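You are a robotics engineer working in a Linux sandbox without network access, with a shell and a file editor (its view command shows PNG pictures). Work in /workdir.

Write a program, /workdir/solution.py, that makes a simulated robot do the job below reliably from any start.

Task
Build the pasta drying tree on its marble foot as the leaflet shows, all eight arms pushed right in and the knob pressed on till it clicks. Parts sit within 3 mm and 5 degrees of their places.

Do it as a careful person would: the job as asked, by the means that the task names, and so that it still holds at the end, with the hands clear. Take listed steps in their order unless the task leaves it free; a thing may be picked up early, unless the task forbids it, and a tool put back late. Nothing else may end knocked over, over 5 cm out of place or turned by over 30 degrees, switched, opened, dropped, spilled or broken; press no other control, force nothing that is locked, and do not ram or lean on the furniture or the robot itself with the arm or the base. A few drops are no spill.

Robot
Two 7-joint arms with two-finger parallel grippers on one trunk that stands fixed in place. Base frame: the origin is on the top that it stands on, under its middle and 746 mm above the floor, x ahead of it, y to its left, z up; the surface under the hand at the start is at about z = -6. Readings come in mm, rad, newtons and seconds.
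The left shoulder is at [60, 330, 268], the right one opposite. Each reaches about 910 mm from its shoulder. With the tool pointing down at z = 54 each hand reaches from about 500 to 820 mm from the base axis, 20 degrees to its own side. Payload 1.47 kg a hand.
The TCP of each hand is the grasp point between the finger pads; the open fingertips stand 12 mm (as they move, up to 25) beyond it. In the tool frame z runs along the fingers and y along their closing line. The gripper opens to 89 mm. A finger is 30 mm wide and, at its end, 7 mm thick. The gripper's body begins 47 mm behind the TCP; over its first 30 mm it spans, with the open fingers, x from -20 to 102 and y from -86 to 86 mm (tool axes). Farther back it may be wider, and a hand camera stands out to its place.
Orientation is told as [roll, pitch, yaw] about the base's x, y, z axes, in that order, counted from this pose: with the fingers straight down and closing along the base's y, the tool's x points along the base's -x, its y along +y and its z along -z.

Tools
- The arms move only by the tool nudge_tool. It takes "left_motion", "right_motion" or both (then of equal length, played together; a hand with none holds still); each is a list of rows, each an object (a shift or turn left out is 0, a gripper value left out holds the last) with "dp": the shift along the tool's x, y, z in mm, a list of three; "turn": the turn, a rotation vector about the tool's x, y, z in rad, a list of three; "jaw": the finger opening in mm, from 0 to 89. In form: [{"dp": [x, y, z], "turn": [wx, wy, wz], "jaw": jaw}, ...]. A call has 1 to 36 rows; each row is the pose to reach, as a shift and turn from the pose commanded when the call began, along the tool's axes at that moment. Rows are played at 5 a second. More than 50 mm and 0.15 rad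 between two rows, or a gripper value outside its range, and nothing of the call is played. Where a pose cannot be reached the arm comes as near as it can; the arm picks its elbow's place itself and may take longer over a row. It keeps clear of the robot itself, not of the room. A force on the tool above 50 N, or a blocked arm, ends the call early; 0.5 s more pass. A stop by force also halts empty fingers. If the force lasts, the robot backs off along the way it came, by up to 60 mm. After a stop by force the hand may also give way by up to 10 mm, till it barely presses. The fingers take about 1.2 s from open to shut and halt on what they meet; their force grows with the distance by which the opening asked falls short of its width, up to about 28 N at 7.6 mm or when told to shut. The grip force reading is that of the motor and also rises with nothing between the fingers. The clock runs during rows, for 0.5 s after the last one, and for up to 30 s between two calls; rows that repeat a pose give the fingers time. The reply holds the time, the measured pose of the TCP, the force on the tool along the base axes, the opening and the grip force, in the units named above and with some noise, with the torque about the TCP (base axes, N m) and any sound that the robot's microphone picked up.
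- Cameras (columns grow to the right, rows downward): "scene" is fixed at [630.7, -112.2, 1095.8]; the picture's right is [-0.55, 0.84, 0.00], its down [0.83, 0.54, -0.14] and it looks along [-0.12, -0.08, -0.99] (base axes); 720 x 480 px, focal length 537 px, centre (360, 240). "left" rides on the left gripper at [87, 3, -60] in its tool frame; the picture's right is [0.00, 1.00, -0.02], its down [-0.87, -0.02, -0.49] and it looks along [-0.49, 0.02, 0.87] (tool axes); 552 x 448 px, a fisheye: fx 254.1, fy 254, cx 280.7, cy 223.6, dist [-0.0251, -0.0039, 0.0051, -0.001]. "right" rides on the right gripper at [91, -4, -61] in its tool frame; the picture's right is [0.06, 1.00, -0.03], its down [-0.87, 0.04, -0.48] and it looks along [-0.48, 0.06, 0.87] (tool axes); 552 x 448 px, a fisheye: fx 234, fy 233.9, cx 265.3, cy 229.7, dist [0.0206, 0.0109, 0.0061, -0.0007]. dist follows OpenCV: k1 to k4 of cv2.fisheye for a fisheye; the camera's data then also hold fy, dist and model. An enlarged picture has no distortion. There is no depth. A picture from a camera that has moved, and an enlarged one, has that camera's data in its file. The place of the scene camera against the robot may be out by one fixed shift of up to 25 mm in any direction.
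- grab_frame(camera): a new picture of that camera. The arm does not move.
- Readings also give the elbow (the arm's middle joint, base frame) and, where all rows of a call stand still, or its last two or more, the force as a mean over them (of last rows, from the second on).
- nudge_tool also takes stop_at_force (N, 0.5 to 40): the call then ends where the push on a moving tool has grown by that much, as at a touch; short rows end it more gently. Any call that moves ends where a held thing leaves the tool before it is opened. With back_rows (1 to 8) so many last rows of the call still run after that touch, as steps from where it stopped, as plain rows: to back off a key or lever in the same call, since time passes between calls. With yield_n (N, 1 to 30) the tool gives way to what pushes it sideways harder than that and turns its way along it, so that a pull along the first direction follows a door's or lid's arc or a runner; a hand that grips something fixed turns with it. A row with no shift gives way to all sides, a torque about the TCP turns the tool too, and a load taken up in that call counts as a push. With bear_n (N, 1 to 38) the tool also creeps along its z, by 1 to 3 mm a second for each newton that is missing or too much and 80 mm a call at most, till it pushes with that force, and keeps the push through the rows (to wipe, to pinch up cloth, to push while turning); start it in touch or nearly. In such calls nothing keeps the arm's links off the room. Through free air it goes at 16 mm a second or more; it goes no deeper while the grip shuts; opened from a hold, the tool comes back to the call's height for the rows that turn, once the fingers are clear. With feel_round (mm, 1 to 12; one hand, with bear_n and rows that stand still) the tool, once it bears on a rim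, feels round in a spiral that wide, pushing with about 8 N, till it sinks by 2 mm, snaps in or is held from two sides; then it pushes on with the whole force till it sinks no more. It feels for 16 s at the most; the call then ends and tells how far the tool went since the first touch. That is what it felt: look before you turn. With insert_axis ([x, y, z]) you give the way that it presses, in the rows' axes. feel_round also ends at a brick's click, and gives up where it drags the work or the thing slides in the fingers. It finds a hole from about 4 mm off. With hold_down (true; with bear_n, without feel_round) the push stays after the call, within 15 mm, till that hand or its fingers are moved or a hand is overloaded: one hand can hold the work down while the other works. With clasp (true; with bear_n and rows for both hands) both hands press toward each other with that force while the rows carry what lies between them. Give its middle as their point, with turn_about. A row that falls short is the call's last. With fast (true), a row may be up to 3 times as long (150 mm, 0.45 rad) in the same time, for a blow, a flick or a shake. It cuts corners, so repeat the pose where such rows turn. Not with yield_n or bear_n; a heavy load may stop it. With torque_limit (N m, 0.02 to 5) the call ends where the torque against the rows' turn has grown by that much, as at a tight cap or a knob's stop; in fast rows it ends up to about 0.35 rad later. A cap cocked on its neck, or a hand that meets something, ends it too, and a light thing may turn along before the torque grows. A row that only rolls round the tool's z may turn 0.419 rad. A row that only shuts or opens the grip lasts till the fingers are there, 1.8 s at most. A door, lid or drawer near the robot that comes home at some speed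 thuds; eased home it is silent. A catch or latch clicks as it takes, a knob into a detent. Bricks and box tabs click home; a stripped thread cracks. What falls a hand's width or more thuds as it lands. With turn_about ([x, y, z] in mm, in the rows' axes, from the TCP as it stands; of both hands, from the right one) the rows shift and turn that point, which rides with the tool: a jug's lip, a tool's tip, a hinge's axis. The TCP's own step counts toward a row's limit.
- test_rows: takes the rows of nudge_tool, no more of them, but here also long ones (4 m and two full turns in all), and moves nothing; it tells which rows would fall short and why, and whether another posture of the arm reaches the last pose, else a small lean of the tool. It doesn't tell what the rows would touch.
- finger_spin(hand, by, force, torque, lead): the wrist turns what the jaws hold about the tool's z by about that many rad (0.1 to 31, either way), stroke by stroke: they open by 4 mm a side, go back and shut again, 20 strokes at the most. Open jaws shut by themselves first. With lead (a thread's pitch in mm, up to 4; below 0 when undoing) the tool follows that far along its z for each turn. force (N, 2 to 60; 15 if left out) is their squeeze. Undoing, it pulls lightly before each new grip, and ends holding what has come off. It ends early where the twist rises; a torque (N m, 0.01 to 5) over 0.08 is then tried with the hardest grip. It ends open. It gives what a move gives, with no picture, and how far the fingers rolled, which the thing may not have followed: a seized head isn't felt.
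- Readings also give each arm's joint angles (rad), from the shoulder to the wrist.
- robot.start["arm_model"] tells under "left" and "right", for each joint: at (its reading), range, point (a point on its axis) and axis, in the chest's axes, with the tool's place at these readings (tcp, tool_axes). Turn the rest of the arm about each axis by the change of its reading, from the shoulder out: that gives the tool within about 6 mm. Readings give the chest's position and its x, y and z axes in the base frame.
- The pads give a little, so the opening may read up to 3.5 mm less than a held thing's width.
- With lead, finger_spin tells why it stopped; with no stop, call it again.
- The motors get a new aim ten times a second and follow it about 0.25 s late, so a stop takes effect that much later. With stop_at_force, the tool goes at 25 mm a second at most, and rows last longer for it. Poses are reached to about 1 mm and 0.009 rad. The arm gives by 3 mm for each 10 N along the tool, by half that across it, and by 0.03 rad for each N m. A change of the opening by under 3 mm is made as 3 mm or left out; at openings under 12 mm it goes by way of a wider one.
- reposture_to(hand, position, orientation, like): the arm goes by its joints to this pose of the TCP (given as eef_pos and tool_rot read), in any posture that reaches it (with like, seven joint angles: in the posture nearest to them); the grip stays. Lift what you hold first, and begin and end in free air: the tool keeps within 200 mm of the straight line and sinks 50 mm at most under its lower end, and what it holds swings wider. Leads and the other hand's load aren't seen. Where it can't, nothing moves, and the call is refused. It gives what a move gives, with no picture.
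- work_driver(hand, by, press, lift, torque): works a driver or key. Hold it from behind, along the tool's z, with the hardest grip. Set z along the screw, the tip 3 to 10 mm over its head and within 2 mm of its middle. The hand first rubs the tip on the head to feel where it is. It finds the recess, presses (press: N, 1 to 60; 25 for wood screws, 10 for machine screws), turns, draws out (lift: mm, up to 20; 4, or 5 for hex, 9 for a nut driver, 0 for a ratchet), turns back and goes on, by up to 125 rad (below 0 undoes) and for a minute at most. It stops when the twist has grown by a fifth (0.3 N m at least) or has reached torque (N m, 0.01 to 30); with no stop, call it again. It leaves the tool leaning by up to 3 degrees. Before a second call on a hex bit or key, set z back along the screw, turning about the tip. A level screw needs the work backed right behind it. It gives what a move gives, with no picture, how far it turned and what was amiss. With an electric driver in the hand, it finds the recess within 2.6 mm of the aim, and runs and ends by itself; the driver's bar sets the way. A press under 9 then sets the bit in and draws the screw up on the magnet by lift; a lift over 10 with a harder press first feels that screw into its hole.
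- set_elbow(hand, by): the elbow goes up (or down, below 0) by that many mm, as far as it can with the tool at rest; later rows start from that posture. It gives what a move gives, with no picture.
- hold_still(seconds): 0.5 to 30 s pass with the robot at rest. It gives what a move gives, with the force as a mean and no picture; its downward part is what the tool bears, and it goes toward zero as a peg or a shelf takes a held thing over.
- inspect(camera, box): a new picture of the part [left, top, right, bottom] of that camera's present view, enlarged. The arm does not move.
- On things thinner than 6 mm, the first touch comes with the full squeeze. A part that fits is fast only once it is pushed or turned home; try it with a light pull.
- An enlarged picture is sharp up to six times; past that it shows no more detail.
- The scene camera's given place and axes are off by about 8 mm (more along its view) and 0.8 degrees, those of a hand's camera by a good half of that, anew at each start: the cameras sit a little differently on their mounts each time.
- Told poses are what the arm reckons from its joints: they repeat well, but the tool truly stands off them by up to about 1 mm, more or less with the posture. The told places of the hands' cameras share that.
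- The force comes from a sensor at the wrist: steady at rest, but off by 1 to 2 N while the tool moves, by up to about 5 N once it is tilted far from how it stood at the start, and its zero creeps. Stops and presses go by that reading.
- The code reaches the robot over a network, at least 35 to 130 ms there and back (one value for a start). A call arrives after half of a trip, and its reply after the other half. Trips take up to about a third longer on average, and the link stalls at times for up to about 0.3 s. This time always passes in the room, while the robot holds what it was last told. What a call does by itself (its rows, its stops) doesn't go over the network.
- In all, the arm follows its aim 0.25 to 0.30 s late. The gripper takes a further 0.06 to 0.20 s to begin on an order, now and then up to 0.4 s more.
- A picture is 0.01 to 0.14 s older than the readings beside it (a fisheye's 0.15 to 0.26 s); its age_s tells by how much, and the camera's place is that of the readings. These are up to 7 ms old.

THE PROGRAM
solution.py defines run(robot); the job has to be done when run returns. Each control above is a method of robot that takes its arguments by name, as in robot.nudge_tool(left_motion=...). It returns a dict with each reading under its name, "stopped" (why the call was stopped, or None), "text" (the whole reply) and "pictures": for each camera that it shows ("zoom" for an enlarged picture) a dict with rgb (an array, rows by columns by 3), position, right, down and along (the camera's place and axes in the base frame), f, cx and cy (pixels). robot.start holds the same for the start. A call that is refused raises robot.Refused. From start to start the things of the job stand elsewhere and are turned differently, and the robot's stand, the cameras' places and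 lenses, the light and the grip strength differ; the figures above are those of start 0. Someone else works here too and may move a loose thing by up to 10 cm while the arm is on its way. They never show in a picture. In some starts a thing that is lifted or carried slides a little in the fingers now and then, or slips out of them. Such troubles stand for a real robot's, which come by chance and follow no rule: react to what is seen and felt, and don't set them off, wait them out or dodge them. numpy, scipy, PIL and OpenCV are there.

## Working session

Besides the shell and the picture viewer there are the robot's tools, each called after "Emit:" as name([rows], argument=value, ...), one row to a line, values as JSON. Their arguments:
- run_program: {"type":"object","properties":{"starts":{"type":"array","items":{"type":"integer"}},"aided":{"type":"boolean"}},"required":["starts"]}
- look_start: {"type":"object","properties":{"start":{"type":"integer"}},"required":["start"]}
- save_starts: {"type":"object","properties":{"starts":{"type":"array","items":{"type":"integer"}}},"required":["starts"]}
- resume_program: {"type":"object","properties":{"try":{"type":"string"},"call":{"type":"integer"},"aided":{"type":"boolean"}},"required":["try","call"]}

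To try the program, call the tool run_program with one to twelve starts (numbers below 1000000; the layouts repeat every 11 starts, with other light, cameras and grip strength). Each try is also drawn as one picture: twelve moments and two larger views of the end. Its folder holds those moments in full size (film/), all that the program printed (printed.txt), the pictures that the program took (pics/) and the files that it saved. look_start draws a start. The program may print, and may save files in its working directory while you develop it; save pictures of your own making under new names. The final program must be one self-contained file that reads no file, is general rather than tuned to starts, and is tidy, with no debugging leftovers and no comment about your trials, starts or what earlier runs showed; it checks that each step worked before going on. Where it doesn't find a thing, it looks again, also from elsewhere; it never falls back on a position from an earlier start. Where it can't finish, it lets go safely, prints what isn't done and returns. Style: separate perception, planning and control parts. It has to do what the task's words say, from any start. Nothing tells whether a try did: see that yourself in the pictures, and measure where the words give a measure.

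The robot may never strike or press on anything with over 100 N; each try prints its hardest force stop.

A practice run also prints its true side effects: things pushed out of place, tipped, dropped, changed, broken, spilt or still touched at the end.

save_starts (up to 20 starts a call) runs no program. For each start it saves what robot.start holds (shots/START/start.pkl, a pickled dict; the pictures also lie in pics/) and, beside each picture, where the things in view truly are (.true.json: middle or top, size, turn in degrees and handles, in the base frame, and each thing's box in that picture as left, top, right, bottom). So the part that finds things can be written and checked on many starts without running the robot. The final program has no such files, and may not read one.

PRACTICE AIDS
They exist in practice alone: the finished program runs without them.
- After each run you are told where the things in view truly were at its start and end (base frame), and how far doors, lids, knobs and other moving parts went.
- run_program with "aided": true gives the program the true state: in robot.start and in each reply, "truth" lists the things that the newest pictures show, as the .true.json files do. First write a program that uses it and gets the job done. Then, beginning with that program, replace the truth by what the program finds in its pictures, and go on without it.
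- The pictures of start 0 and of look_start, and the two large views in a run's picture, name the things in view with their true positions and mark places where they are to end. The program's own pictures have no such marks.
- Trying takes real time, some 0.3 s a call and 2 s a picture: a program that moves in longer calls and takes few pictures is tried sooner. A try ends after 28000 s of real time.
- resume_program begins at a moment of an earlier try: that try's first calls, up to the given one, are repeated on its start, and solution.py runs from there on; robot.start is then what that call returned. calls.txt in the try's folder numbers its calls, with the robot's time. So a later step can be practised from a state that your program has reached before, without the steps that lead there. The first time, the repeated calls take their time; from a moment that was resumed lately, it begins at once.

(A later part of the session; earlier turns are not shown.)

```bash
cd /workdir && sed -n 1,330p src/c_planning.py
```

```text
# ======================================================================================
# Planning
# ======================================================================================

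# Balls that cover the right arm as it points straight up: link, x and y from its base axis, z, radius.
# The left arm is its mirror image.
ARM_BALLS = np.array([
    (0, 0, 0, 30, 60), (0, 0, 0, 100, 52), (1, 0, 0, 160, 52), (1, 0, -14, 215, 54),
    (1, 0, -26, 268, 58), (2, 0, 70, 268, 58), (2, 0, 80, 335, 44), (2, 0, 50, 385, 46),
    (2, 0, 10, 425, 48), (2, 0, 0, 470, 48), (3, 15, 0, 515, 48), (3, 52, 0, 561, 50),
    (4, 52, -72, 561, 48), (4, 20, -68, 610, 42), (4, -10, -38, 660, 44), (4, -25, -5, 705, 44),
    (5, -25, 0, 750, 44), (5, -25, 30, 795, 42), (5, -25, 68, 845, 32), (5, -25, 58, 903, 44),
    (6, -25, 0, 903, 48), (6, -65, 0, 908, 42), (6, -101, 0, 908, 44), (6, -101, 0, 950, 42),
    (7, -101, 0, 995, 42)], float)
COLUMN_BALLS, UPPER_ARM_BALLS, WRIST_BALL = 5, 10, 19
# The robot's camera mast, as rods: one end, the other end, radius.
MAST = np.array([(-4, 0, 112, -46, 0, 256, 24), (-46, 0, 256, -89, 0, 447, 26), (-89, 0, 447, -90, 0, 700, 28),
                 (-80, 0, 740, -80, 0, 800, 70), (0, 0, 0, 0, 0, 55, 53), (-100, 12, 106, 63, 12, 106, 18),
                 (-100, -12, 106, 63, -12, 106, 18)], float)
CLUTTER = 28.0              # height of the things that lie about on the table
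HEADROOM = 290.0            # above this, things that stand beside the work are out of the way
MARGIN, AMPLE = 10.0, 40.0  # least clearance, and one beyond which more is of no use
EASY = 118.0                # a mark that is good enough where both hands work side by side
ALIKE = 0.35                # postures that differ by less need no planned way between them
SWINGS = (0.0, 0.6, -0.6, 1.2, -1.2)
OTHER = {"left": "right", "right": "left"}
OPENING = {"post": 55.0, "head": 50.0, "dowel": 18.0, "knob": 50.0}     # of the jaws, to take a part
# Grips on a dowel, by whether it lies raised and whether the usual ones won't do: how far out from
# its middle, lean (below 0: the camera is on the side of its tip) and roll in degrees, cost.
DOWEL_GRIPS = {
    (True, False): [(18, 20, 0, 0), (30, 20, 0, 4), (18, 27, 0, 5), (6, 27, 0, 8)],
    (True, True): [(30, 13, 0, 8), (-6, 32, 0, 14), (18, 18, 10, 12), (18, 18, -10, 12), (66, 10, 0, 18),
                   (14, 20, 18, 20), (14, 20, -18, 20), (10, 21, 26, 28), (10, 21, -26, 28), (30, -35, 0, 20)],
    (False, False): [(45, 6, 0, 0)],
    (False, True): [(55, 0, 0, 8), (30, 13, 0, 10), (68, -16, 0, 16)]}


class ArmModel:
    """Kinematics and shape of one arm. Postures come in rows of seven joint angles."""

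    def __init__(self, start, hand, camera):
        model = start["arm_model"][hand]
        chest = np.eye(4)
        chest[:3, :3], chest[:3, 3] = np.array(start["chest axes"]).T, start["chest position"]
        self.at = np.array(model["at"], float)
        self.low, self.high = np.array(model["range"], float).T
        self.points = apply(chest, model["point"])
        self.axes = unit(np.array(model["axis"], float)) @ chest[:3, :3].T
        self.twists = np.zeros((7, 4, 4))
        for twist, point, direction in zip(self.twists, self.points, self.axes):
            twist[:3, :3] = np.cross(np.eye(3), direction)
            twist[:3, 3] = np.cross(point, direction)
        self.tool_at = chest @ pose(model["tcp"], Rotation.from_matrix(np.array(model["tool_axes"]).T).as_rotvec())
        self.base = self.points[0] * [1, 1, 0]
        self.sense = np.sign(self.axes[0, 2])
        self.camera = camera
        upright = self.links(np.zeros((1, 7)))[0]
        self.tool_upright = upright[7] @ self.tool_at
        self.ball_links = ARM_BALLS[:, 0].astype(int)
        places = self.base + ARM_BALLS[:, 1:4] * [1, self.sense, 1]
        self.ball_places = np.array([np.r_[apply(inverse(upright[link]), place), 1]
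                                     for link, place in zip(self.ball_links, places)])

    def links(self, Q):
        change = (Q - self.at)[:, :, None, None]
        steps = np.eye(4) + np.sin(change) * self.twists + (1 - np.cos(change)) * (self.twists @ self.twists)
        frames = [np.broadcast_to(np.eye(4), (len(Q), 4, 4))]
        for k in range(7):
            frames.append(frames[-1] @ steps[:, k])
        return np.stack(frames, 1)

    def tool(self, Q):
        return self.links(Q)[:, 7] @ self.tool_at

    def follow(self, goals, Q, keep_swing=False, rounds=14):
        """The postures in which the arm ends if it goes to the goals by the least joint motion,
        and whether it gets there."""
        Q = np.array(Q, float)
        for _ in range(rounds):
            links = self.links(Q)
            tool = links[:, 7] @ self.tool_at
            twist = np.cross(tool[:, :3, :3], goals[:, :3, :3], axis=1).sum(2) / 2
            error = np.hstack([(origin(goals) - origin(tool)) / 300, twist])
            if np.abs(error).max() < 1e-4:
                break
            axes = np.einsum("nkij,kj->nki", links[:, :7, :3, :3], self.axes)
            points = np.einsum("nkij,kj->nki", links[:, :7, :3, :3], self.points) + origin(links[:, :7])
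            rates = np.concatenate([np.cross(axes, origin(tool)[:, None] - points) / 300, axes], 2)
            if keep_swing:
                rates[:, 2] = 0
            gram = rates.transpose(0, 2, 1) @ rates + 1e-3 * np.eye(6)
            step = (rates @ np.linalg.solve(gram, error[..., None]))[..., 0]
            Q += step / np.maximum(1, np.abs(step).max(1, keepdims=True) / 0.4)
        facing = np.einsum("nij,nij->n", tool[:, :3, :3], goals[:, :3, :3]) > 2.9
        return Q, facing & (np.abs(error).max(1) < 2e-3)

    def solve(self, goals, swing):
        """Elbow-up postures for the goals, with the upper arm rolled by swing."""
        wrist = origin(goals) - 247 * axis(goals) - self.points[1]
        out = np.maximum(np.hypot(wrist[:, 0], wrist[:, 1]) - 76, 40)
        span = np.clip(np.hypot(out, wrist[:, 2]), 150, 635)
        upper, lower = 298.0, 351.0
        Q = np.zeros((len(goals), 7))
        Q[:, 1] = (np.arctan2(out, wrist[:, 2]) - 0.18
                   - np.arccos((upper ** 2 + span ** 2 - lower ** 2) / (2 * upper * span)))
        Q[:, 3] = 0.40 + np.arccos((span ** 2 - upper ** 2 - lower ** 2) / (2 * upper * lower))
        Q[:, 0], Q[:, 2] = self.sense * (bearing(wrist) - 0.8 * swing), self.sense * swing
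        rest = (np.linalg.inv(self.links(Q)[:, 7] @ self.tool_at @ inverse(self.tool_upright))
                @ goals @ inverse(self.tool_upright))
        Q[:, 4] = self.sense * np.arctan2(rest[:, 1, 2], rest[:, 0, 2])
        Q[:, 5] = np.arccos(np.clip(rest[:, 2, 2], -1, 1))
        Q[:, 6] = self.sense * np.arctan2(rest[:, 2, 1], -rest[:, 2, 0])
        Q, reached = self.follow(goals, Q, keep_swing=True)
        Q[:, ::2] = wrap(Q[:, ::2])
        return Q, reached

    def freedom(self, Q):
        """How far the joints are from their stops, a stretched elbow and a straight wrist."""
        stops = np.minimum(Q - self.low, self.high - Q).min(1)
        return np.minimum(stops, np.minimum(Q[:, 3] - 0.6, np.abs(Q[:, 5]) - 0.1))

    def balls(self, Q, jaw, load=(), fingers=True):
        """Centres (for each posture) and radii of balls that cover the arm, the hand and its load."""
        body = origin(self.camera) - 22 * axis(self.camera)
        hand = [(-37, 0, -92, 20), (-37, 0, -110, 20), (*body, 26), (62, 0, -112, 22)]
        for side in (-1, 1):
            hand += [(0, 22 * side, -74, 33), (0, 17 * side, -105, 36), (0, 13 * side, -135, 38),
                     (0, side * (39 + 0.37 * jaw), -42 - 0.28 * jaw, 16), (0, side * (jaw / 2 + 6), -25, 17)]
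        if fingers:
            hand += [(0, side * (jaw / 2 + 4), z, 16) for side in (-1, 1) for z in (-5, 12)]
        hand = np.array(hand + list(load), float)
        links = self.links(Q)
        on_arm = np.einsum("nkij,kj->nki", links[:, self.ball_links, :3], self.ball_places)
        tool = links[:, 7] @ self.tool_at
        on_hand = np.einsum("nij,kj->nki", tool[:, :3, :3], hand[:, :3]) + origin(tool)[:, None]
        return np.concatenate([on_arm, on_hand], 1), np.r_[ARM_BALLS[:, 4], hand[:, 3]]


def rod_gaps(centres, radii, rods):
    """For each posture, the least gap between its balls and the rods."""
    start, along = rods[:, :3], rods[:, 3:6] - rods[:, :3]
    points = centres.reshape(-1, 3)
    length = (along ** 2).sum(1) + 1e-9
    onto = points @ along.T - (start * along).sum(1)
    share = np.clip(onto / length, 0, 1)
    square = (points ** 2).sum(1)[:, None] - 2 * points @ start.T + (start ** 2).sum(1)
    gaps = np.sqrt(np.maximum(square - share * (2 * onto - share * length), 0)) - rods[:, 6]
    return (gaps.min(1).reshape(centres.shape[:2]) - radii).min(1)


def load_balls(kind, held, scale):
    """Balls in the tool's frame that cover a part with the pose `held` in that frame."""
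    shape = {"post": [(z, 20) for z in range(-75, 76, 25)], "dowel": [(z, 10) for z in range(-72, 73, 16)],
             "head": [(15, 22), (40, 42)], "knob": [(14, 19)]}[kind]
    return [(*apply(held, UP * z * scale), radius * scale) for z, radius in shape]


@dataclass
class Choice:
    """A way to do something: the hand, its tool poses in turn, the posture for each, and a mark."""
    mark: float
    hand: str = None
    poses: np.ndarray = None
    postures: np.ndarray = None
    option: object = None


def best(choices):
    return max(choices, key=lambda choice: choice.mark, default=Choice(-np.inf))


def ranked(choices):
    return sorted((choice for choice in choices if choice.mark > 0), key=lambda choice: -choice.mark)


class Planner:
    """Chooses postures and paths that keep clear of the robot, the tree and the room."""

    def __init__(self, world, arms):
        self.world, self.arms = world, arms
        self.random = np.random.default_rng(0)
        self.rest = {}
        for hand, arm in arms.items():
            self.rest[hand] = arm.solve(tool_pose(arm.base + [370, 0.08 * arm.base[1], 370], 0)[None], 0.0)[0][0]

    def obstacles(self, without=None):
        world, s = self.world, self.world.scale
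        rods = list(MAST)
        if without != "head":
            rods += [(*world.on_axis(head, 30), *world.on_axis(head, 42), 42 * s) for head in world.loose["head"]]
        if world.post_stands and without != "tree":
            rods.append((*origin(world.foot), *world.on_axis(world.foot, 150), 19 * s))
        if world.head is not None and without != "tree":
            rods.append((*world.on_axis(world.head, 36), *world.on_axis(world.head, 42), 42 * s))
            for hole in world.filled:
                dowel = world.seat(hole)
                rods.append((*world.on_axis(dowel, -60), *world.on_axis(dowel, 78), 8 * s))
        return np.array(rods)

    def arm_rods(self, hand, posture, jaw=40.0, load=()):
        centres, radii = self.arms[hand].balls(posture[None], jaw, load)
        return np.column_stack([centres[0], centres[0], radii])

    def room_gaps(self, centres, radii):
        """Only the space over and just around the parts counts as free. It widens with height."""
        bases = [(x, 0.92 * arm.base[1]) for arm in self.arms.values() for x in (0, 110)]
        parked = [(x, 0.92 * arm.base[1]) for arm in self.arms.values() for x in (-80, 430)]
        height = centres[..., 2] - self.world.table

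        def beyond(points):
            faces = ConvexHull(points).equations
            return (centres[..., :2] @ faces[:, :2].T + faces[:, 2]).max(-1) + radii

        low = np.minimum(80 + 0.45 * height, 185) - beyond(bases + self.world.outline)
        high = np.minimum(185 - beyond(bases + parked + self.world.outline), height - radii - HEADROOM + MARGIN)
        return np.maximum(low, high).min(1)

    def clearance(self, hand, Q, rods, jaw, load=(), fingers=True):
        centres, radii = self.arms[hand].balls(Q, jaw, load, fingers)
        own = np.linalg.norm(centres[:, WRIST_BALL:, None] - centres[:, None, :UPPER_ARM_BALLS], axis=-1)
        own = (own - radii[WRIST_BALL:, None] - radii[:UPPER_ARM_BALLS]).min((1, 2))
        centres, radii = centres[:, COLUMN_BALLS:], radii[COLUMN_BALLS:]
        table = (centres[..., 2] - radii).min(1) - self.world.table - CLUTTER
        return np.min([own, rod_gaps(centres, radii, rods), MARGIN + 15 * table,
                       MARGIN + 2 * (self.room_gaps(centres, radii) - MARGIN)], 0)

    def rate(self, hand, options, jaw, rods=None, without=None, swings=SWINGS, fingers=False):
        """Marks for options, each (tool poses in turn, cost, tag). A mark below 0 rules one out."""
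        arm = self.arms[hand]
        if rods is None:
            rods = self.arm_rods(OTHER[hand], self.rest[OTHER[hand]])
        rods = np.vstack([self.obstacles(without), rods])
        poses = np.repeat(np.array([option[0] for option in options]), len(swings), 0)
        swing = np.tile(swings, len(options))
        postures = np.zeros(poses.shape[:2] + (7,))
        room = np.full(len(poses), AMPLE)
        alive = np.arange(len(poses))
        for k in range(poses.shape[1]):
            Q, reached = (arm.follow(poses[alive, k], postures[alive, k - 1]) if k
                          else arm.solve(poses[:, 0], swing))
            postures[alive, k] = Q
            gap = np.minimum(self.clearance(hand, Q, rods, jaw, fingers=fingers), 130 * arm.freedom(Q))
            room[alive] = np.where(reached, np.minimum(room[alive], gap), -np.inf)
            alive = alive[room[alive] >= MARGIN]
            if not len(alive):
                break
        cost = np.repeat([option[1] for option in options], len(swings)) + 6 * np.abs(swing)
        marks = np.where(room >= MARGIN, 100 + room - cost - np.abs(postures[:, 0, 6]), -np.inf)
        picks = marks.reshape(len(options), -1).argmax(1) + len(swings) * np.arange(len(options))
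        return [Choice(marks[n], hand, poses[n], postures[n], option[2]) for n, option in zip(picks, options)]

    def path(self, hand, start, goal, rods, jaw, load=()):
        """Postures that lead from start to goal, along straight lines in joint space."""
        arm = self.arms[hand]
        rods = np.vstack([self.obstacles(), rods])
        nodes = np.array([start, goal])
        gaps = self.clearance(hand, nodes, rods, jaw, load)
        weights = np.array([1, 1, 0.8, 0.8, 0.5, 0.5, 0.2])

        def passable(a, b, margin):
            count = int(np.abs((nodes[a] - nodes[b]) * weights).sum() / 0.035) + 3
            least = min(margin, gaps[a] - 3, gaps[b] - 3)
            return self.clearance(hand, np.linspace(nodes[a], nodes[b], count), rods, jaw, load).min() >= least

        if passable(0, 1, 2 * MARGIN):
            return [goal]
        for margin, spread in ((2 * MARGIN, 60), (MARGIN, 100), (MARGIN, 160)):
            between = np.clip(self.random.uniform(-0.4, 1.4, (160, 1)), 0, 1)
            seeds = start + between * (goal - start)
            seeds[::3, 6] = self.random.uniform(*sorted([start[6], goal[6]]), len(seeds[::3]))
            tools = arm.tool(seeds)
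            tools[:, :2, 3] += self.random.normal(0, spread, (160, 2)) * self.random.uniform(0, 1, (160, 1))
            tools[:, 2, 3] += (400 - tools[:, 2, 3]) * self.random.uniform(0, 1, 160)
            vias = np.vstack([arm.follow(tools, seeds, rounds=5)[0], self.rest[hand]])
            via_gaps = self.clearance(hand, vias, rods, jaw, load)
            good = (via_gaps > margin + 3) & (arm.freedom(vias) > 0.05)
            nodes, gaps = np.vstack([nodes[:2], vias[good]]), np.r_[gaps[:2], via_gaps[good]]
            lengths = np.linalg.norm((nodes[:, None] - nodes) * weights, axis=-1) + 0.15
            checked = set()
            for _ in range(500):
                before = dijkstra(lengths, indices=0, return_predecessors=True)[1]
                if before[1] < 0:
                    break
                route = [1]
                while route[0]:
                    route.insert(0, before[route[0]])
                for a, b in zip(route, route[1:]):
                    if (a, b) not in checked and not passable(a, b, margin):
                        lengths[a, b] = lengths[b, a] = np.inf
                        break
                    checked.add((a, b))
                else:
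                    return list(nodes[route[1:]])
        raise Setback(f"the {hand} arm has no free way")


class Tactics:
    """The ways to do each step of the job, and the best of them."""

    def __init__(self, world, planner):
        self.world, self.planner = world, planner

    def vantages(self, hand, target, distance, leans=(-30,), rolls=(0,)):
        """Ways to aim a hand's camera at a point, the best first."""
        camera = self.planner.arms[hand].camera
        options = []
        for azimuth, lean, roll in itertools.product(range(0, 360, 30), leans, rolls):
            tool = tool_pose(target, azimuth * DEG, lean * DEG, roll * DEG)
            options.append(([tool @ pose(-apply(camera, UP * distance))], 0, None))
        return ranked(self.planner.rate(hand, options, 70, swings=SWINGS[:3], fingers=True))

    def calibration_tour(self, hand):
        """Looks at the foot from near and far, with the hand turned in as different ways as the arm easily allows."""
        def vantages(distances):
            for distance in distances:
                choices = self.vantages(hand, origin(self.world.foot), distance, (-45, -25, 5), (-22, 0, 22))
                if len(choices) >= 12:
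                    break
            return [choice for choice in choices if choice.mark > choices[0].mark - 18]

        def novelty(choice):
            handy = np.abs(choice.postures[0] - tour[0].postures[0]).max() < 1.7
            turns = [turn_of(inverse(choice.poses[0]) @ other.poses[0]) for other in tour]
            return handy * np.linalg.norm(np.multiply(turns, [1, 1, 0.6]), axis=1).min()

        near, far = vantages((180, 215, 250)), vantages((360, 320))
        tour = near[:1]
        for choices in (near, near, far, far) if near and far else ():
            tour.append(max(choices, key=novelty))
```

```bash
cd /workdir && sed -n 331,700p src/c_planning.py; cat src/d_control.py
```

```text
        return sorted(tour, key=lambda choice: choice.postures[0, 6])

    def step_aside(self, hand, posture, jaw):
        """A free step across a hand's view, in the tool's frame, for a second look; None if there is none."""
        planner, arm = self.planner, self.planner.arms[hand]
        steps = np.array([pose([0, side, -back]) for side in (55, -55, 35, -35) for back in (0, 25)])
        Q, reached = arm.follow(arm.tool(posture[None]) @ steps, np.tile(posture, (len(steps), 1)))
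        rods = np.vstack([planner.obstacles(), planner.arm_rods(OTHER[hand], planner.rest[OTHER[hand]])])
        room = np.minimum(planner.clearance(hand, Q, rods, jaw), 130 * arm.freedom(Q))
        room = np.where(reached, np.minimum(room, 2 * MARGIN), 0)
        return steps[room.argmax()] if room.max() > MARGIN else None

    def site(self):
        """The place nearest to the foot at which the tree's arms clear the robot all round."""
        world, s = self.world, self.world.scale
        here = origin(world.foot)
        shifts = np.array([r * heading(a) for r in range(0, 200, 6) for a in np.arange(36) * 10 * DEG])
        places = (here + shifts)[:, :2]
        crown = (DISC_RADIUS + DOWEL_LENGTH - HOLE_DEPTH) * s
        lack = np.maximum(0, crown + 55 - np.linalg.norm(places - MAST[0, 3:5] * 0.75, axis=1))
        for arm in self.planner.arms.values():
            reach = np.linalg.norm(places - arm.base[:2], axis=1)
            lack += np.maximum(0, crown + 100 - reach) + np.maximum(0, reach - 640)
        things = [(world.on_axis(part, z)[:2], radius) for kind, radius, heights in
                  (("head", 45, [0]), ("knob", 20, [0]), ("dowel", 35, [-65, 0, 65]))
                  for part in world.loose[kind] for z in heights]
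        for place, radius in things:
            least = min(FOOT_RADIUS * s + radius + 8, np.linalg.norm(here[:2] - place))
            for share in (0.5, 1.0):
                lack += 5 * np.maximum(0, least - np.linalg.norm((here + share * shifts)[:, :2] - place, axis=1))
        return shifted(world.foot, shifts[np.argmin(3 * lack + np.linalg.norm(shifts, axis=1))])

    def stand(self):
        """The foot's pose at the site, turned so that the first dowel has a hole within easy reach."""
        world, site = self.world, self.site()
        grasp, _, taken = self.grasps("dowel", pose_along(UP * (world.table + REST_HEIGHT), X))[0]
        with world.supposing(head=site @ pose(UP * (POST_LENGTH - 2 * TENON_LENGTH) * world.scale)):
            marks = np.array([[self.fitting(hand, hole, inverse(grasp) @ taken)[0].mark
                               for hole in (np.arange(24) + 0.5) / 3] for hand in OTHER])
        marks = np.clip(np.minimum(marks, np.roll(marks, 1, 1)).max(0), 0, EASY).reshape(4, 6).max(0)
        steps = max(range(-3, 3), key=lambda k: marks[k] - 2 * abs(k))
        return site @ pose(turn=UP * steps * 15 * DEG)

    def grasps(self, kind, part, unusual=False):
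        """Tool poses that hold a loose part, each with a cost and the part's pose as it is taken."""
        world = self.world

        def at(point, azimuth, lean, lowest, roll=0.0):
            tool = tool_pose(point, azimuth, lean, roll)
            below = FINGERTIP * abs(tool[2, 2]) + 15 * abs(tool[2, 0]) + (OPENING[kind] / 2 + 7) * abs(tool[2, 1])
            return backed(tool, (lowest + below - point[2]) / abs(tool[2, 2]))

        if kind == "head":
            lowest = world.on_axis(part, DISC_TOP)[2] + 1.5
            return [(at(world.on_axis(part, 60), azimuth * DEG, lean * DEG, lowest), 2 * abs(lean), part)
                    for azimuth in range(0, 360, 30) for lean in ((10, -10, 18, -18) if unusual else (0,))]
        if kind == "knob":
            return [(at(world.on_axis(part, 12), azimuth * DEG, lean * DEG, part[2, 3] + 4), 0.4 * abs(lean), part)
                    for azimuth in range(0, 360, 30) for lean in ((20, -20, 35, -35, -50) if unusual else (0,))]
        found = []
        for end in (1, -1):
            taken = pose_along(origin(part), end * axis(part))
            azimuth = bearing(axis(taken))
            if kind == "post":
                found += [(at(world.on_axis(taken, 12), azimuth + np.pi, -lean * DEG, origin(part)[2] - 10),
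                           abs(lean - 45), taken) for lean in ((55, 35) if unusual else (45,))]
                continue
            raised = origin(part)[2] - world.table > 9
            for along, lean, roll, cost in DOWEL_GRIPS[raised, unusual]:
                point = world.on_axis(taken, along)
                wanted = point[2] - 9.5 - 0.25 * abs(roll)
                lowest = max(wanted, world.table + 1)
                flip = -1 if lean < 0 else 1
                grasp = at(point, bearing(flip * axis(taken)), lean * DEG - flip * np.arcsin(axis(taken)[2]),
                           lowest, roll * DEG)
                cost += 2 * (lowest - wanted) * raised + 7 * self.crowding(grasp, part)
                found.append((grasp, cost, taken @ pose(turn=UP * flip * roll * DEG)))
        return found

    def crowding(self, grasp, dowel):
        """How deep the backs of the open fingers would cut into the other dowels."""
        world = self.world
        points = [world.on_axis(other, z) for other in world.loose["dowel"] if not same_place(other, dowel)
                  for z in range(-78, 79, 4)]
        points = apply(inverse(grasp), np.reshape(points, (-1, 3)))
        points[:, :2] = np.abs(points[:, :2])
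        corners = np.array([(15, 7, FINGERTIP), (15, 14, 15)]) + Y * OPENING["dowel"] / 2
        gaps = np.linalg.norm(np.maximum(points[:, None] - corners, 0), axis=-1)
        return (DOWEL_RADIUS * world.scale + 0.5 - gaps).max(initial=0)

    def futility(self, tool):
        changes = [inverse(tool) @ other for other in self.world.futile]
        return 30 * sum(np.linalg.norm(origin(change)) + 50 * np.linalg.norm(turn_of(change)) < 9 for change in changes)

    @staticmethod
    def approach(kind, grasp):
        """Tool poses to look at a part, to stand over it and to grip it."""
        over = shifted(grasp, UP * 24) if kind == "dowel" else backed(shifted(grasp, UP * 10), 28)
        return [backed(over, 60), over, grasp]

    def takings(self, kind, part, hands):
        """Ways to take a part, the best first. The option of each is the part's pose in the hand."""
        choices = []
        for unusual in (False, True):
            options = [(self.approach(kind, grasp), cost + self.futility(grasp), inverse(grasp) @ taken)
                       for grasp, cost, taken in self.grasps(kind, part, unusual)]
            choices += [choice for hand in hands
                        for choice in self.planner.rate(hand, options, OPENING[kind], without=kind)]
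            if best(choices).mark > 122:
                break
        return ranked(choices)

    def mounting(self, hand, kind, held):
        """The way to bring the post, head or knob down onto its place: over it, home, and what may follow."""
        world, s = self.world, self.world.scale
        grip = inverse(held)
        options = []
        if kind == "post":
            for k in range(4):
                home = world.foot @ pose(UP * (POST_LENGTH / 2 - TENON_LENGTH) * s, UP * k * np.pi / 2) @ grip
                moved = world.stand @ inverse(world.foot) @ home
                options.append(([shifted(home, UP * 60), home, moved, backed(moved, 70)], 0, None))
        elif kind == "head":
            top = world.foot @ pose(UP * (POST_LENGTH - 2 * TENON_LENGTH) * s)
            for k, other in itertools.product(range(8), (np.pi / 4, -np.pi / 4)):
                home = top @ pose(turn=UP * k * np.pi / 4) @ grip
                options.append(([shifted(home, UP * 60), home, turned(home, origin(top), other)], 0, other))
        else:
            for k in range(12):
                home = pose(world.on_axis(world.head, NECK_TOP), UP * k * np.pi / 6) @ grip
                options.append(([shifted(home, UP * 50), home], 0, None))
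        return best(self.planner.rate(hand, options, OPENING[kind], without="tree"))

    def taking(self, kind, part, hands=tuple(OTHER), like=None):
        """The best way to take a part from which it can also be put in its place. One that is like an
        earlier choice has the edge."""
        def mark(choice):
            alike = like and like.hand == choice.hand and np.abs(like.postures[0] - choice.postures[0]).max() < ALIKE
            return choice.mark + 12 * bool(alike)

        choices = sorted(self.takings(kind, part, hands), key=mark, reverse=True)[:12]
        for least in (112, 0):
            for choice in choices:
                if self.is_wedged(part) and self.pinning(choice, part).mark < 0:
                    continue
                if kind == "dowel":
                    sequel = best(self.fitting(choice.hand, hole, choice.option)[0] for hole in self.open_holes())
                else:
                    sequel = self.mounting(choice.hand, kind, choice.option)
                if sequel.mark > least:
                    return choice
        return Choice(-np.inf)

    def is_wedged(self, part):
        return any(same_place(part, other) for other in self.world.wedged)

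    def pinning(self, taking, dowel):
        """The way for the other hand to hold down a dowel's rest: by another dowel on it, or by a rail."""
        world, options = self.world, []
        for other in world.seen_dowels:
            aside = apply(inverse(dowel), origin(other))[1]
            if not 30 < abs(aside) < 135 or np.linalg.norm(origin(other) - origin(dowel)) > 140:
                continue
            there = [loose for loose in world.loose["dowel"] if same_place(loose, other)]
            points = ([world.on_axis(there[0], z) + UP * DOWEL_RADIUS for z in (-25, 0, 25)] if there else
                      [world.on_axis(other, z) for z in (-RAIL_SPAN / 2, RAIL_SPAN / 2)])
            for point, half, roll in itertools.product(points, (0, np.pi), np.array([-38, -25, 0, 25, 38]) * DEG):
                tool = backed(tool_pose(point + UP * abs(7 * np.sin(roll)), bearing(axis(other)) + half, 0, roll), FINGERTIP)
                cost = abs(aside) / 4 + np.linalg.norm(point - origin(other)) / 5 + self.futility(tool)
                options.append(([shifted(tool, UP * 50), tool], cost, None))
        rods = np.vstack([self.planner.arm_rods(taking.hand, posture, 18) for posture in taking.postures[1:]])
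        return best(self.planner.rate(OTHER[taking.hand], options, 0, rods) if options else [])

    def knob_is_handy(self, knob):
        """Whether the knob is still well within reach with arms all round the tree."""
        now = self.taking("knob", knob).mark
        with self.world.supposing(filled=np.arange(0, 8, 0.25)):
            return self.taking("knob", knob).mark >= min(now - 8, 115)

    def putting(self, hand, kind, held):
        """The way to lay a part on a free spot among the others. The option is its pose there."""
        world, s = self.world, self.world.scale
        outline = np.array(world.outline)
        faces = ConvexHull(outline).equations
        spots = np.array(list(itertools.product(*map(np.arange, outline.min(0), outline.max(0), (25, 25)))))
        size = {"post": 95, "head": 45, "dowel": 85, "knob": 20}[kind]
        room = -(spots @ faces[:, :2].T + faces[:, 2]).max(1) + 25
        rods = [(*origin(world.foot), *origin(world.foot), FOOT_RADIUS * s + 10), (0, 0, 0, 0, 0, 0, 110)]
        rods += [(*arm.base, *arm.base, 130) for arm in self.planner.arms.values()]
        rods += [(*world.on_axis(part, -80), *world.on_axis(part, 80), 45) for part in world.seen_dowels]
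        rods += [(*origin(part), *origin(part), 60) for other in ("head", "knob") for part in world.loose[other]]
        points = np.column_stack([spots, np.full(len(spots), world.table)])
        room = np.minimum(room, rod_gaps(points[:, None], np.zeros(1), np.array(rods))) - size
        away = np.linalg.norm(spots - origin(world.foot)[:2], axis=1)
        carry = np.linalg.norm(spots - self.planner.arms[hand].base[:2], axis=1)
        costs = -np.minimum(room, 15) - np.minimum(away, 290) / 4 + np.abs(carry - 420) / 30 + 90
        options = []
        for n in np.argsort(costs)[:12]:
            for azimuth in np.arange(8) * np.pi / 4:
                part = (pose(points[n], UP * azimuth) if kind in ("head", "knob") else
                        pose_along(points[n] + UP * s * (DOWEL_RADIUS if kind == "dowel" else POST_WIDTH / 2),
                                   heading(azimuth)))
                grip = part @ inverse(held)
                options.append(([backed(shifted(grip, UP * 25), 45), grip], min(costs[n], 90), part))
        with world.supposing(filled=np.arange(0, 8, 0.25) if kind == "knob" else world.filled):
            return best(self.planner.rate(hand, options, OPENING[kind]))

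    def neck_grip(self, azimuth):
        return tool_pose(self.world.on_axis(self.world.head, DISC_TOP) + UP * (FINGERTIP + 2), azimuth)

    def push_pose(self, dowel):
        """The tool pose in which the side of the shut fingers touches this dowel's outer end."""
        end = self.world.on_axis(dowel, DOWEL_LENGTH / 2)
        return backed(tool_pose(end + 15 * axis(dowel), bearing(axis(dowel)), -np.arcsin(axis(dowel)[2])), 3)

    def fitting(self, hand, hole, held=None):
        """Ways for one hand to fit the dowel that it holds, or else only to push the one in the hole, and
        for the other hand to hold the head by its neck."""
        seat = self.world.seat(hole)
        pushing = [self.push_pose(seat @ pose(UP * out)) for out in (22, 0)]
        carried = ([shifted(pushing[0], UP * 50)] if held is None else
                   [seat @ pose(UP * out) @ inverse(held) for out in (70, 10)])
        grips = [self.neck_grip(bearing(axis(seat)) + side * 85 * DEG) for side in (1, -1)]
        holds = [([shifted(grip, UP * 55), grip], 0, None) for grip in grips]
        pairs = []
        for swing in SWINGS[:3]:
            fit = self.planner.rate(hand, [(carried + pushing, 0, hole)], 21, without="tree", swings=[swing])[0]
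            if fit.mark > max([0] + [pair[0].mark for pair in pairs]):
                rods = np.vstack([self.planner.arm_rods(hand, posture, 12) for posture in fit.postures[[0, 1, -1]]])
                hold = best(self.planner.rate(OTHER[hand], holds, 36, rods, without="tree"))
                fit.mark = min(fit.mark, hold.mark)
                pairs.append((fit, hold))
        return max(pairs, key=lambda pair: pair[0].mark, default=(Choice(-np.inf), None))

    def turning(self, angle):
        """The way to turn the whole tree on the table by one of its arms, held at the root."""
        world = self.world
        options = []
        for hole, side in itertools.product(world.filled, (1, -1)):
            dowel = world.seat(hole)
            grip = backed(tool_pose(world.on_axis(dowel, -22), bearing(side * axis(dowel))), 8)
            path = [turned(grip, origin(world.head), share * angle) for share in np.linspace(0, 1, 4)]
            options.append(([shifted(grip, UP * 50), *path, shifted(path[-1], UP * 50)], 0, hole))
        return best([choice for hand in OTHER if options
                     for choice in self.planner.rate(hand, options, 36, without="tree")])

    def open_holes(self):
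        """The holes whose turn it is: first those along the post's faces, then those between."""
        empty = [hole for hole in range(8) if hole not in self.world.filled]
        return [hole for hole in empty if hole % 2 == 0] or empty

    def next_arm(self):
        """How far to turn the tree first, and which dowel to take then with which hand."""
        world, head = self.world, self.world.head
        dowels = sorted(world.loose["dowel"], key=lambda dowel: np.linalg.norm((origin(dowel) - origin(head))[:2]))
        top, plan, fits = 0, None, {}
        for steps in sorted(range(-9, 10), key=abs):
            angle = steps * 15 * DEG
            ceiling = EASY + 100 + AMPLE - (12 + abs(steps) if steps else 0)
            if ceiling < top + 3 or (steps and self.turning(angle).mark < 0):
                continue
            with world.supposing(head=turned(head, origin(head), angle)):
                for rank, dowel in enumerate(dowels):
                    takings = self.takings("dowel", dowel, OTHER)[:8] if ceiling - 4 * rank > top + 3 else []
                    for taking, hole in itertools.product(takings, self.open_holes()):
                        hand = taking.hand
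                        mark = ceiling - 4 * rank + taking.mark - 100 - AMPLE
                        key = (hand, (3 * hole + steps) % 24, *np.round(turn_of(taking.option), 1))
                        if mark > top and key not in fits:
                            fits[key] = min(0, self.fitting(hand, hole, taking.option)[0].mark - EASY)
                        if mark > top and mark + fits[key] > top:
                            top, plan = mark + fits[key], (angle, hand, dowel)
        if plan is None:
            raise Setback("no dowel can be brought to a hole")
        return plan

# ======================================================================================
# Control
# ======================================================================================

FINGERS_DOWN = np.diag([-1.0, 1.0, -1.0])
HOP = np.array([0.8, 0.8, 0.8, 0.8, 1.2, 1.2, 2.2])     # most that each joint moves in one call


class Rig:
    """The robot's controls. Keeps the last readings and the pose that each hand was last told."""

    def __init__(self, robot):
        self.robot, self.reading = robot, robot.start
        self.offset = {hand: np.zeros(3) for hand in OTHER}     # from where a hand reads to where it is
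        self.aim = {hand: self.pose(hand) for hand in OTHER}

    def call(self, control, **arguments):
        try:
            reply = getattr(self.robot, control)(**arguments)
        except self.robot.Refused as refusal:
            raise Setback(f"{control} was refused: {refusal}") from refusal
        if "left_eef_pos" in reply:
            self.reading = reply
        return reply

    def pose(self, hand):
        out = pose(self.reading[f"{hand}_eef_pos"] + self.offset[hand])
        out[:3, :3] = Rotation.from_euler("xyz", self.reading[f"{hand}_tool_rot"]).as_matrix() @ FINGERS_DOWN
        return out

    def posture(self, hand):
        return np.array(self.reading[f"{hand}_joint angles"], float)

    def opening(self, hand):
        return self.reading[f"{hand}_opening"]

    def force(self, hand):
        return np.array(self.reading.get(f"{hand}_mean force", self.reading[f"{hand}_wrist_force"]), float)

    def moment(self, hand):
        return np.array(self.reading[f"{hand}_moment"], float)

    def heard(self, *sounds):
        return any(sound in self.reading["text"].partition("heard")[2] for sound in sounds)

    def row(self, hand, goal):
        change = inverse(self.aim[hand]) @ goal
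        return {"dp": origin(change).tolist(), "turn": turn_of(change).tolist()}

    def move(self, hand, *goals, step=25.0, jaw=None, guard=None, free=True):
        """Takes a hand through the goals in straight lines, by step mm a row, and lets it settle.
        With guard it stops at that force. Tells whether it got there."""
        rows, last = [], self.aim[hand]
        for goal in goals:
            change = inverse(last) @ goal
            shift, turn = origin(change), turn_of(change)
            count = int(max(np.linalg.norm(shift) / step, np.linalg.norm(turn) / min(0.13, step / 60))) + 1
            count = min(count, 34 // len(goals))
            rows += [self.row(hand, last @ pose(shift * k / count, turn * k / count)) for k in range(1, count + 1)]
            last = goal
        rows += [rows[-1]] * 2
        if jaw is not None:
            rows = [dict(row, jaw=float(jaw)) for row in rows]
        guarded = {"stop_at_force": guard} if guard else {}
        stopped = self.call("nudge_tool", **{f"{hand}_motion": rows}, **guarded)["stopped"]
        self.aim[hand] = last
        short = np.linalg.norm(origin(self.pose(hand)) - origin(last))
        if stopped or (free and short > 1.2):
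            self.aim[hand] = self.pose(hand)
        return not stopped and not (free and short > 4)

    def reach(self, hand, *goals, **manner):
        """A move that has to get there."""
        if not self.move(hand, *goals, **manner):
            raise Setback(f"the {hand} hand was held up ({self.reading['stopped']})")

    def move_both(self, shifts, count=3):
        rows = {f"{hand}_motion": [self.row(hand, shifted(self.aim[hand], shift * min(1, k / count)))
                                   for k in range(1, count + 3)] for hand, shift in shifts.items()}
        stopped = self.call("nudge_tool", **rows)["stopped"]
        for hand, shift in shifts.items():
            self.aim[hand] = self.pose(hand) if stopped else shifted(self.aim[hand], shift)
        return not stopped

    def twist(self, hand, angle, torque):
        """Turns a hand slowly round its fingers' axis till it meets this torque."""
        rows = [{"turn": [0, 0, angle * k / 30]} for k in range(1, 31)]
        self.call("nudge_tool", **{f"{hand}_motion": rows}, torque_limit=torque)
        self.aim[hand] = self.pose(hand)

    def grip(self, hand, jaw):
        self.call("nudge_tool", **{f"{hand}_motion": [{"jaw": float(jaw)}] * 3})
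        return self.opening(hand)

    def travel(self, hand, arm, postures, share=1.0):
        """Takes an arm through the postures along straight lines in joint space. Where the robot won't
        go by its joints, the hops get shorter and are at last made by the tool."""
        for goal in postures:
            start = self.posture(hand)
            hops = int(np.abs((goal - start) / (share * HOP)).max()) + 1
            for posture in np.linspace(start, goal, hops + 1)[1:]:
                tool = arm.tool(posture[None])[0]
                angles = Rotation.from_matrix(tool[:3, :3] @ FINGERS_DOWN).as_euler("xyz")
                try:
                    stopped = self.call("reposture_to", hand=hand, position=origin(tool).tolist(),
                                        orientation=angles.tolist(), like=posture.tolist())["stopped"]
                except Setback:
                    if share == 1:
                        self.travel(hand, arm, [posture], 0.25)
                    else:
                        self.reach(hand, shifted(tool, self.offset[hand]))
                    continue
                self.aim[hand] = self.pose(hand) if stopped else shifted(tool, self.offset[hand])
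                if stopped:
                    raise Setback(f"the {hand} arm was stopped ({stopped})")

    def picture(self, hand, box=None):
        if box is None:
            return self.call("grab_frame", camera=hand)["pictures"][hand]
        return self.call("inspect", camera=hand, box=box)["pictures"]["zoom"]
```

```bash
cd /workdir && sed -n 1,330p src/e_job.py
```

```text
# ======================================================================================
# The job
# ======================================================================================

WIDTH = {"post": POST_WIDTH, "head": 2 * NECK_RADIUS, "dowel": 2 * DOWEL_RADIUS, "knob": 2 * KNOB_RADIUS}
SURVEY_SPOTS = [(260, 170), (400, -190), (180, -60), (570, -200), (90, 130), (270, 330), (420, 20), (260, -260)]
PECKS = [np.zeros(3)] + [r * heading(a * np.pi / 2) for r in (2.0, 3.8) for a in (0, 2, 1, 3)]  # tries round a hole
SEATING_FORCE = 40.0        # more than a dowel's press fit takes


@dataclass
class Load:
    hand: str
    kind: str
    held: np.ndarray        # the part's pose in the tool's frame


class Job:
    def __init__(self, robot):
        self.rig, self.world = Rig(robot), World()
        self.sight = Sight(self.world, robot.start["pictures"], self.rig.aim)
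        self.arms = {hand: ArmModel(robot.start, hand, self.sight.mounts[hand]) for hand in OTHER}
        self.planner = Planner(self.world, self.arms)
        self.tactics = Tactics(self.world, self.planner)
        self.load = None
        self.proud = None           # the hole whose dowel is started but not yet home
        self.tree_missed = False

    # ---- getting about

    def carried(self, hand):
        load = self.load
        return load_balls(load.kind, load.held, self.world.scale) if load and load.hand == hand else ()

    def go(self, hand, posture):
        rig, other = self.rig, OTHER[hand]
        if np.abs(rig.posture(hand) - posture).max() > 0.02:
            rods = self.planner.arm_rods(other, rig.posture(other), rig.opening(other), self.carried(other))
            route = self.planner.path(hand, rig.posture(hand), posture, rods, rig.opening(hand), self.carried(hand))
            rig.travel(hand, self.arms[hand], route)

    def park(self, hand):
        self.go(hand, self.planner.rest[hand])

    def begin(self, choice, what, jaw=None, alone=True):
        """Brings a hand to the first pose of a choice, with the other hand out of the way."""
        if choice.mark < 0:
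            raise Setback(f"no hand can {what}")
        if alone:
            self.park(OTHER[choice.hand])
        self.go(choice.hand, choice.postures[0])
        self.rig.reach(choice.hand, choice.poses[0], jaw=jaw)
        return choice.hand

    def get_ready(self):
        rig = self.rig
        for hand in OTHER:
            rise = max(0, HEADROOM + 50 - rig.pose(hand)[2, 3])
            rig.move(hand, shifted(rig.aim[hand], UP * rise))
        near = {hand: np.linalg.norm(origin(rig.pose(hand)) - self.arms[OTHER[hand]].base) for hand in OTHER}
        for hand in sorted(OTHER, key=near.get):
            self.park(hand)

    # ---- looking

    def look(self, hand, points=None):
        """A picture from a hand's camera, enlarged so as to just show the points."""
        rig = self.rig
        box = None if points is None else self.sight.box(hand, rig.pose(hand), points)
        picture = rig.picture(hand, box)
        return self.sight.view(hand, {side: (rig.pose(side), rig.opening(side)) for side in OTHER}, picture)

    def survey(self, wanted):
        """Looks over the table from one place after another till it has seen so many of each kind."""
        world, sight = self.world, self.sight
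        hands = [hand for hand in OTHER if not self.carried(hand)]
        found = {kind: [] for kind in wanted}
        for spot in world.missed + SURVEY_SPOTS:
            choice = best(choice for hand in hands
                          for choice in self.tactics.vantages(hand, np.r_[spot, world.table], 440, (-30, -15)))
            lacking = [kind for kind in wanted if len(found[kind]) < wanted[kind]]
            if not lacking:
                break
            if choice.mark > 0:
                view = self.look(self.begin(choice, "look", jaw=89))
                for kind in lacking:
                    self.collect(choice.hand, kind, sight.spot(kind, view, wanted[kind] + 2), found[kind], wanted[kind])
        world.missed = []
        for kind, parts in found.items():
            if not parts:
                raise Setback(f"no {kind} is to be seen")
            world.loose[kind] = parts
            world.seen_dowels += [part.copy() for part in parts if kind == "dowel"]
            world.outline += [corner[:2] for part in parts for corner in sight.bounds(kind, part, -5)]

    def collect(self, hand, kind, guesses, found, count):
        """Adds to those found the guesses that an enlarged picture bears out."""
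        for guess in guesses:
            if len(found) < count and not any(same_place(guess, other) for other in found):
                part = self.sight.fit_loose(kind, guess, [self.look(hand, self.sight.bounds(kind, guess, 28))])
                if part is not None and not any(same_place(part, other) for other in found):
                    found.append(part)

    def measure_foot(self):
        """Finds the foot, the table's height, the kit's size and how the cameras sit on the hands."""
        rig, world = self.rig, self.world
        self.survey({"foot": 1})
        world.foot = world.loose.pop("foot")[0]
        world.foot[2, 3] = world.table + FOOT_HEIGHT
        looks = []
        for hand in OTHER:
            for choice in self.tactics.calibration_tour(hand):
                self.begin(choice, "look at the foot")
                looks.append((hand, self.look(hand, self.sight.bounds("foot", world.foot, 22))))
        offsets = self.sight.calibrate(looks)
        if offsets is None:
            raise Setback("the looks at the foot don't agree")
        for hand, offset in offsets.items():
            rig.offset[hand] = rig.offset[hand] + offset
            rig.aim[hand] = shifted(rig.aim[hand], offset)

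    def find_parts(self):
        self.survey({"post": 1, "head": 1, "knob": 1, "dowel": 8})

    def find_tree(self):
        """Finds the foot again, and with it all that it carries."""
        world = self.world
        choice = best(choice for hand in OTHER if not self.carried(hand)
                      for choice in self.tactics.vantages(hand, origin(world.foot), 480, (-45, -30, -15)))
        hand = self.begin(choice, "look for the foot", jaw=89)
        foot = self.sight.hunt_foot(self.look(hand, self.sight.bounds("foot", world.foot, 100)))
        if foot is None:
            raise Setback("the foot is not to be seen")
        shift = (origin(foot) - origin(world.foot)) * [1, 1, 0]
        world.foot = shifted(world.foot, shift)
        world.head = None if world.head is None else shifted(world.head, shift)

    def see(self, hand, kind, guess, margin, window=None):
        """The pose of the foot or of a part that stands on it."""
        view = self.look(hand, self.sight.bounds(window or kind, guess, margin))
        found = self.sight.fit(kind, guess, [view], LYING if kind == "foot" else STANDING)
        if found is None:
            self.tree_missed = True
            raise Setback(f"the {kind} is not where it was")
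        return found

    def see_head(self, hand):
        self.world.head = self.see(hand, "head", self.world.head, 22)

    def locate(self, hand, kind, part):
        """Puts right the pose of a loose part and of those beside it, from where the hand is and from a step aside."""
        rig, world = self.rig, self.world
        here, bounds = rig.aim[hand], self.sight.bounds(kind, part, 18)
        views = []
        aside = self.tactics.step_aside(hand, rig.posture(hand), rig.opening(hand))
        if aside is not None:
            rig.reach(hand, here @ aside)
            views.append(self.look(hand, bounds))
            rig.reach(hand, here)
        views.append(self.look(hand, bounds))
        for other in world.loose[kind]:
            if np.linalg.norm(origin(other) - origin(part)) < 42:
                found = self.sight.fit_loose(kind, other, views)
                if found is not None:
                    other[:] = found
                elif other is part:
                    self.lose(kind, origin(part))
                    raise Setback(f"the {kind} is not where it was")

    # ---- taking and putting

    def take(self, kind, part, hands=tuple(OTHER)):
        """Looks at a loose part from close by, grips it and lifts it."""
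        rig, world = self.rig, self.world
        choice = self.close_in(kind, part, hands)
        hand, (clear, over, grasp) = choice.hand, choice.poses
        rig.reach(hand, over, jaw=OPENING[kind])
        helper = self.pin_rest(choice, part) if self.tactics.is_wedged(part) else None
        window = self.sight.bounds(kind, part, 25)
        before = self.look(hand, window) if kind == "dowel" else None
        self.grasp(hand, kind, grasp)
        held = inverse(rig.pose(hand)) @ grasp @ choice.option
        held = pose(origin(held) * [1, 0, 1], np.cross(axis(held), axis(held) * [1, 0, 1])) @ pose(turn=turn_of(held))
        self.load, lain = Load(hand, kind, held), rig.aim[hand]
        rig.move(hand, shifted(lain, UP * 12), over, step=6)
        self.check_load()
        if before and not self.sight.rest_stayed(part, before, self.look(hand, window)):
            world.wedged.append(part.copy())
            rig.move(hand, lain, step=3, guard=6, free=False)
            self.let_go(hand, OPENING[kind], over)
            raise Setback("the rest came up with the dowel")
        world.loose[kind] = [other for other in world.loose[kind] if other is not part]
        if helper:
            rig.reach(helper, backed(shifted(rig.aim[helper], UP * 50), 40))
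        rig.reach(hand, clear, step=15)

    def close_in(self, kind, part, hands):
        """Brings a hand over a loose part; gives the way to take it as it is seen from there."""
        choice = self.tactics.taking(kind, part, hands)
        for _ in range(3):
            hand = self.begin(choice, f"take the {kind}", jaw=56)
            self.locate(hand, kind, part)
            choice = self.tactics.taking(kind, part, hands, like=choice)
            if choice.hand == hand and np.abs(choice.postures[0] - self.rig.posture(hand)).max() < ALIKE + 0.1:
                return choice
        raise Setback(f"no grip on the {kind} holds up to a close look")

    def grasp(self, hand, kind, tool):
        """Lowers the open fingers round a part and shuts them on it."""
        rig = self.rig
        idle = rig.force(hand)
        rig.move(hand, tool, step=3, guard=5, free=False)
        self.ease(hand, idle)
        if rig.pose(hand)[2, 3] - tool[2, 3] > (3.2 if kind == "dowel" else 4.5):
            self.world.futile.append(tool)
            raise Setback(f"the fingers met something above the {kind}")
        width = rig.grip(hand, 0)
        if not -4 < width - WIDTH[kind] * self.world.scale < 2.5:
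            self.world.futile.append(tool)
            raise Setback(f"the fingers shut to {width} mm, which is not the {kind}")

    def pin_rest(self, taking, dowel):
        """Holds a dowel's rest down with the other hand's fingertips."""
        rig = self.rig
        choice = self.tactics.pinning(taking, dowel)
        helper = self.begin(choice, "hold the rest down", jaw=0, alone=False)
        self.world.futile.append(choice.poses[1])
        rig.move(helper, shifted(choice.poses[1], -UP * 14), step=3, guard=10, free=False)
        return helper

    def ease(self, hand, idle):
        """Lifts a hand that bears on something till it just doesn't."""
        for _ in range(3):
            push = (self.rig.force(hand) - idle)[2]
            if push < 1.2:
                return
            self.rig.move(hand, shifted(self.rig.aim[hand], UP * (0.7 + push / 3)), free=False)

    def lose(self, kind, near):
        self.world.loose[kind] = []
        self.world.missed.append(near[:2])

    def need(self, kind, count=1):
        if not self.world.loose[kind]:
            self.survey({kind: count})

    def check_load(self):
        load = self.load
        if self.rig.opening(load.hand) < WIDTH[load.kind] * self.world.scale - 5:
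            self.load = None
            self.lose(load.kind, origin(self.rig.pose(load.hand)))
            raise Setback(f"the {load.kind} slipped out of the fingers")

    def check_hold(self):
        """Sees with the carrying hand's camera how its load lies in the fingers."""
        self.check_load()
        load, tool = self.load, self.rig.pose(self.load.hand)
        view = self.look(load.hand, self.sight.bounds(load.kind, tool @ load.held, 10, held=load.kind != "dowel"))
        self.fit_load([view.within(tool)])

    def fit_load(self, views):
        for spread in (HELD, SLID):
            held = self.sight.fit(self.load.kind, self.load.held, views, spread)
            if held is not None:
                self.load.held = held
                return True
        return False

    def aim_load(self, goal, at, step=15):
        """Brings the load to a pose, truest at this height on its axis."""
        rig, load = self.rig, self.load
        rig.reach(load.hand, goal @ inverse(load.held), step=step)
        error = self.world.on_axis(goal, at) - self.world.on_axis(rig.pose(load.hand) @ load.held, at)
        if np.linalg.norm(error) > 0.45:
            rig.reach(load.hand, shifted(rig.aim[load.hand], error))

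    def lower(self, home, at, depth, force):
        """Lowers the load into or onto its place till it bears; tells how far short of home it is."""
        rig, load = self.rig, self.load
        self.aim_load(shifted(home, UP * (depth + 5)), at)
        rig.move(load.hand, shifted(rig.aim[load.hand], -UP * (depth + 5 + force / 3)), step=2, guard=force, free=False)
        self.check_load()
        return self.world.on_axis(rig.pose(load.hand) @ load.held, at)[2] - self.world.on_axis(home, at)[2]

    def let_go(self, hand, jaw, *retreat):
        self.rig.grip(hand, jaw)
        if self.carried(hand):
            self.load = None
        self.rig.reach(hand, *retreat)

    def bring(self, kind):
        """Takes the post, head or knob, unless it is in hand, and carries it over its place."""
        if not self.load:
            self.need(kind)
            self.take(kind, self.world.loose[kind][0])
        choice = self.tactics.mounting(self.load.hand, kind, self.load.held)
        self.begin(choice, f"mount the {kind}")
        self.check_load()
        return choice, choice.poses[1] @ self.load.held

    def put_down(self):
        """Puts the load on a free spot of the table from which it is easily taken."""
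        rig, load = self.rig, self.load
        choice = self.tactics.putting(load.hand, load.kind, load.held)
        hand = self.begin(choice, f"put the {load.kind} down")
        self.check_hold()
        self.aim_load(shifted(choice.option, UP * 10), 0)
        idle = rig.force(hand)
        rig.move(hand, shifted(rig.aim[hand], -UP * 13), step=2, guard=3, free=False)
        self.ease(hand, idle)
        self.world.loose[load.kind].append(choice.option)
        self.let_go(hand, OPENING[load.kind], shifted(rig.aim[hand], UP * 15), choice.poses[0])

    # ---- the steps

    def set_post(self):
        rig, world = self.rig, self.world
        if world.post_stands:
            return
        world.stand = self.tactics.stand()
        choice, home = self.bring("post")
        hand = choice.hand
        foot = self.see(hand, "foot", world.foot, 14, "socket")
        foot = pose(origin(foot), UP * bearing(axis(foot, 0)))
        home, world.foot = foot @ inverse(world.foot) @ home, foot
        for offset in PECKS:
            self.check_hold()
            if self.lower(shifted(home, offset), -POST_LENGTH / 2, TENON_LENGTH * world.scale, 14) < 4:
                break
```

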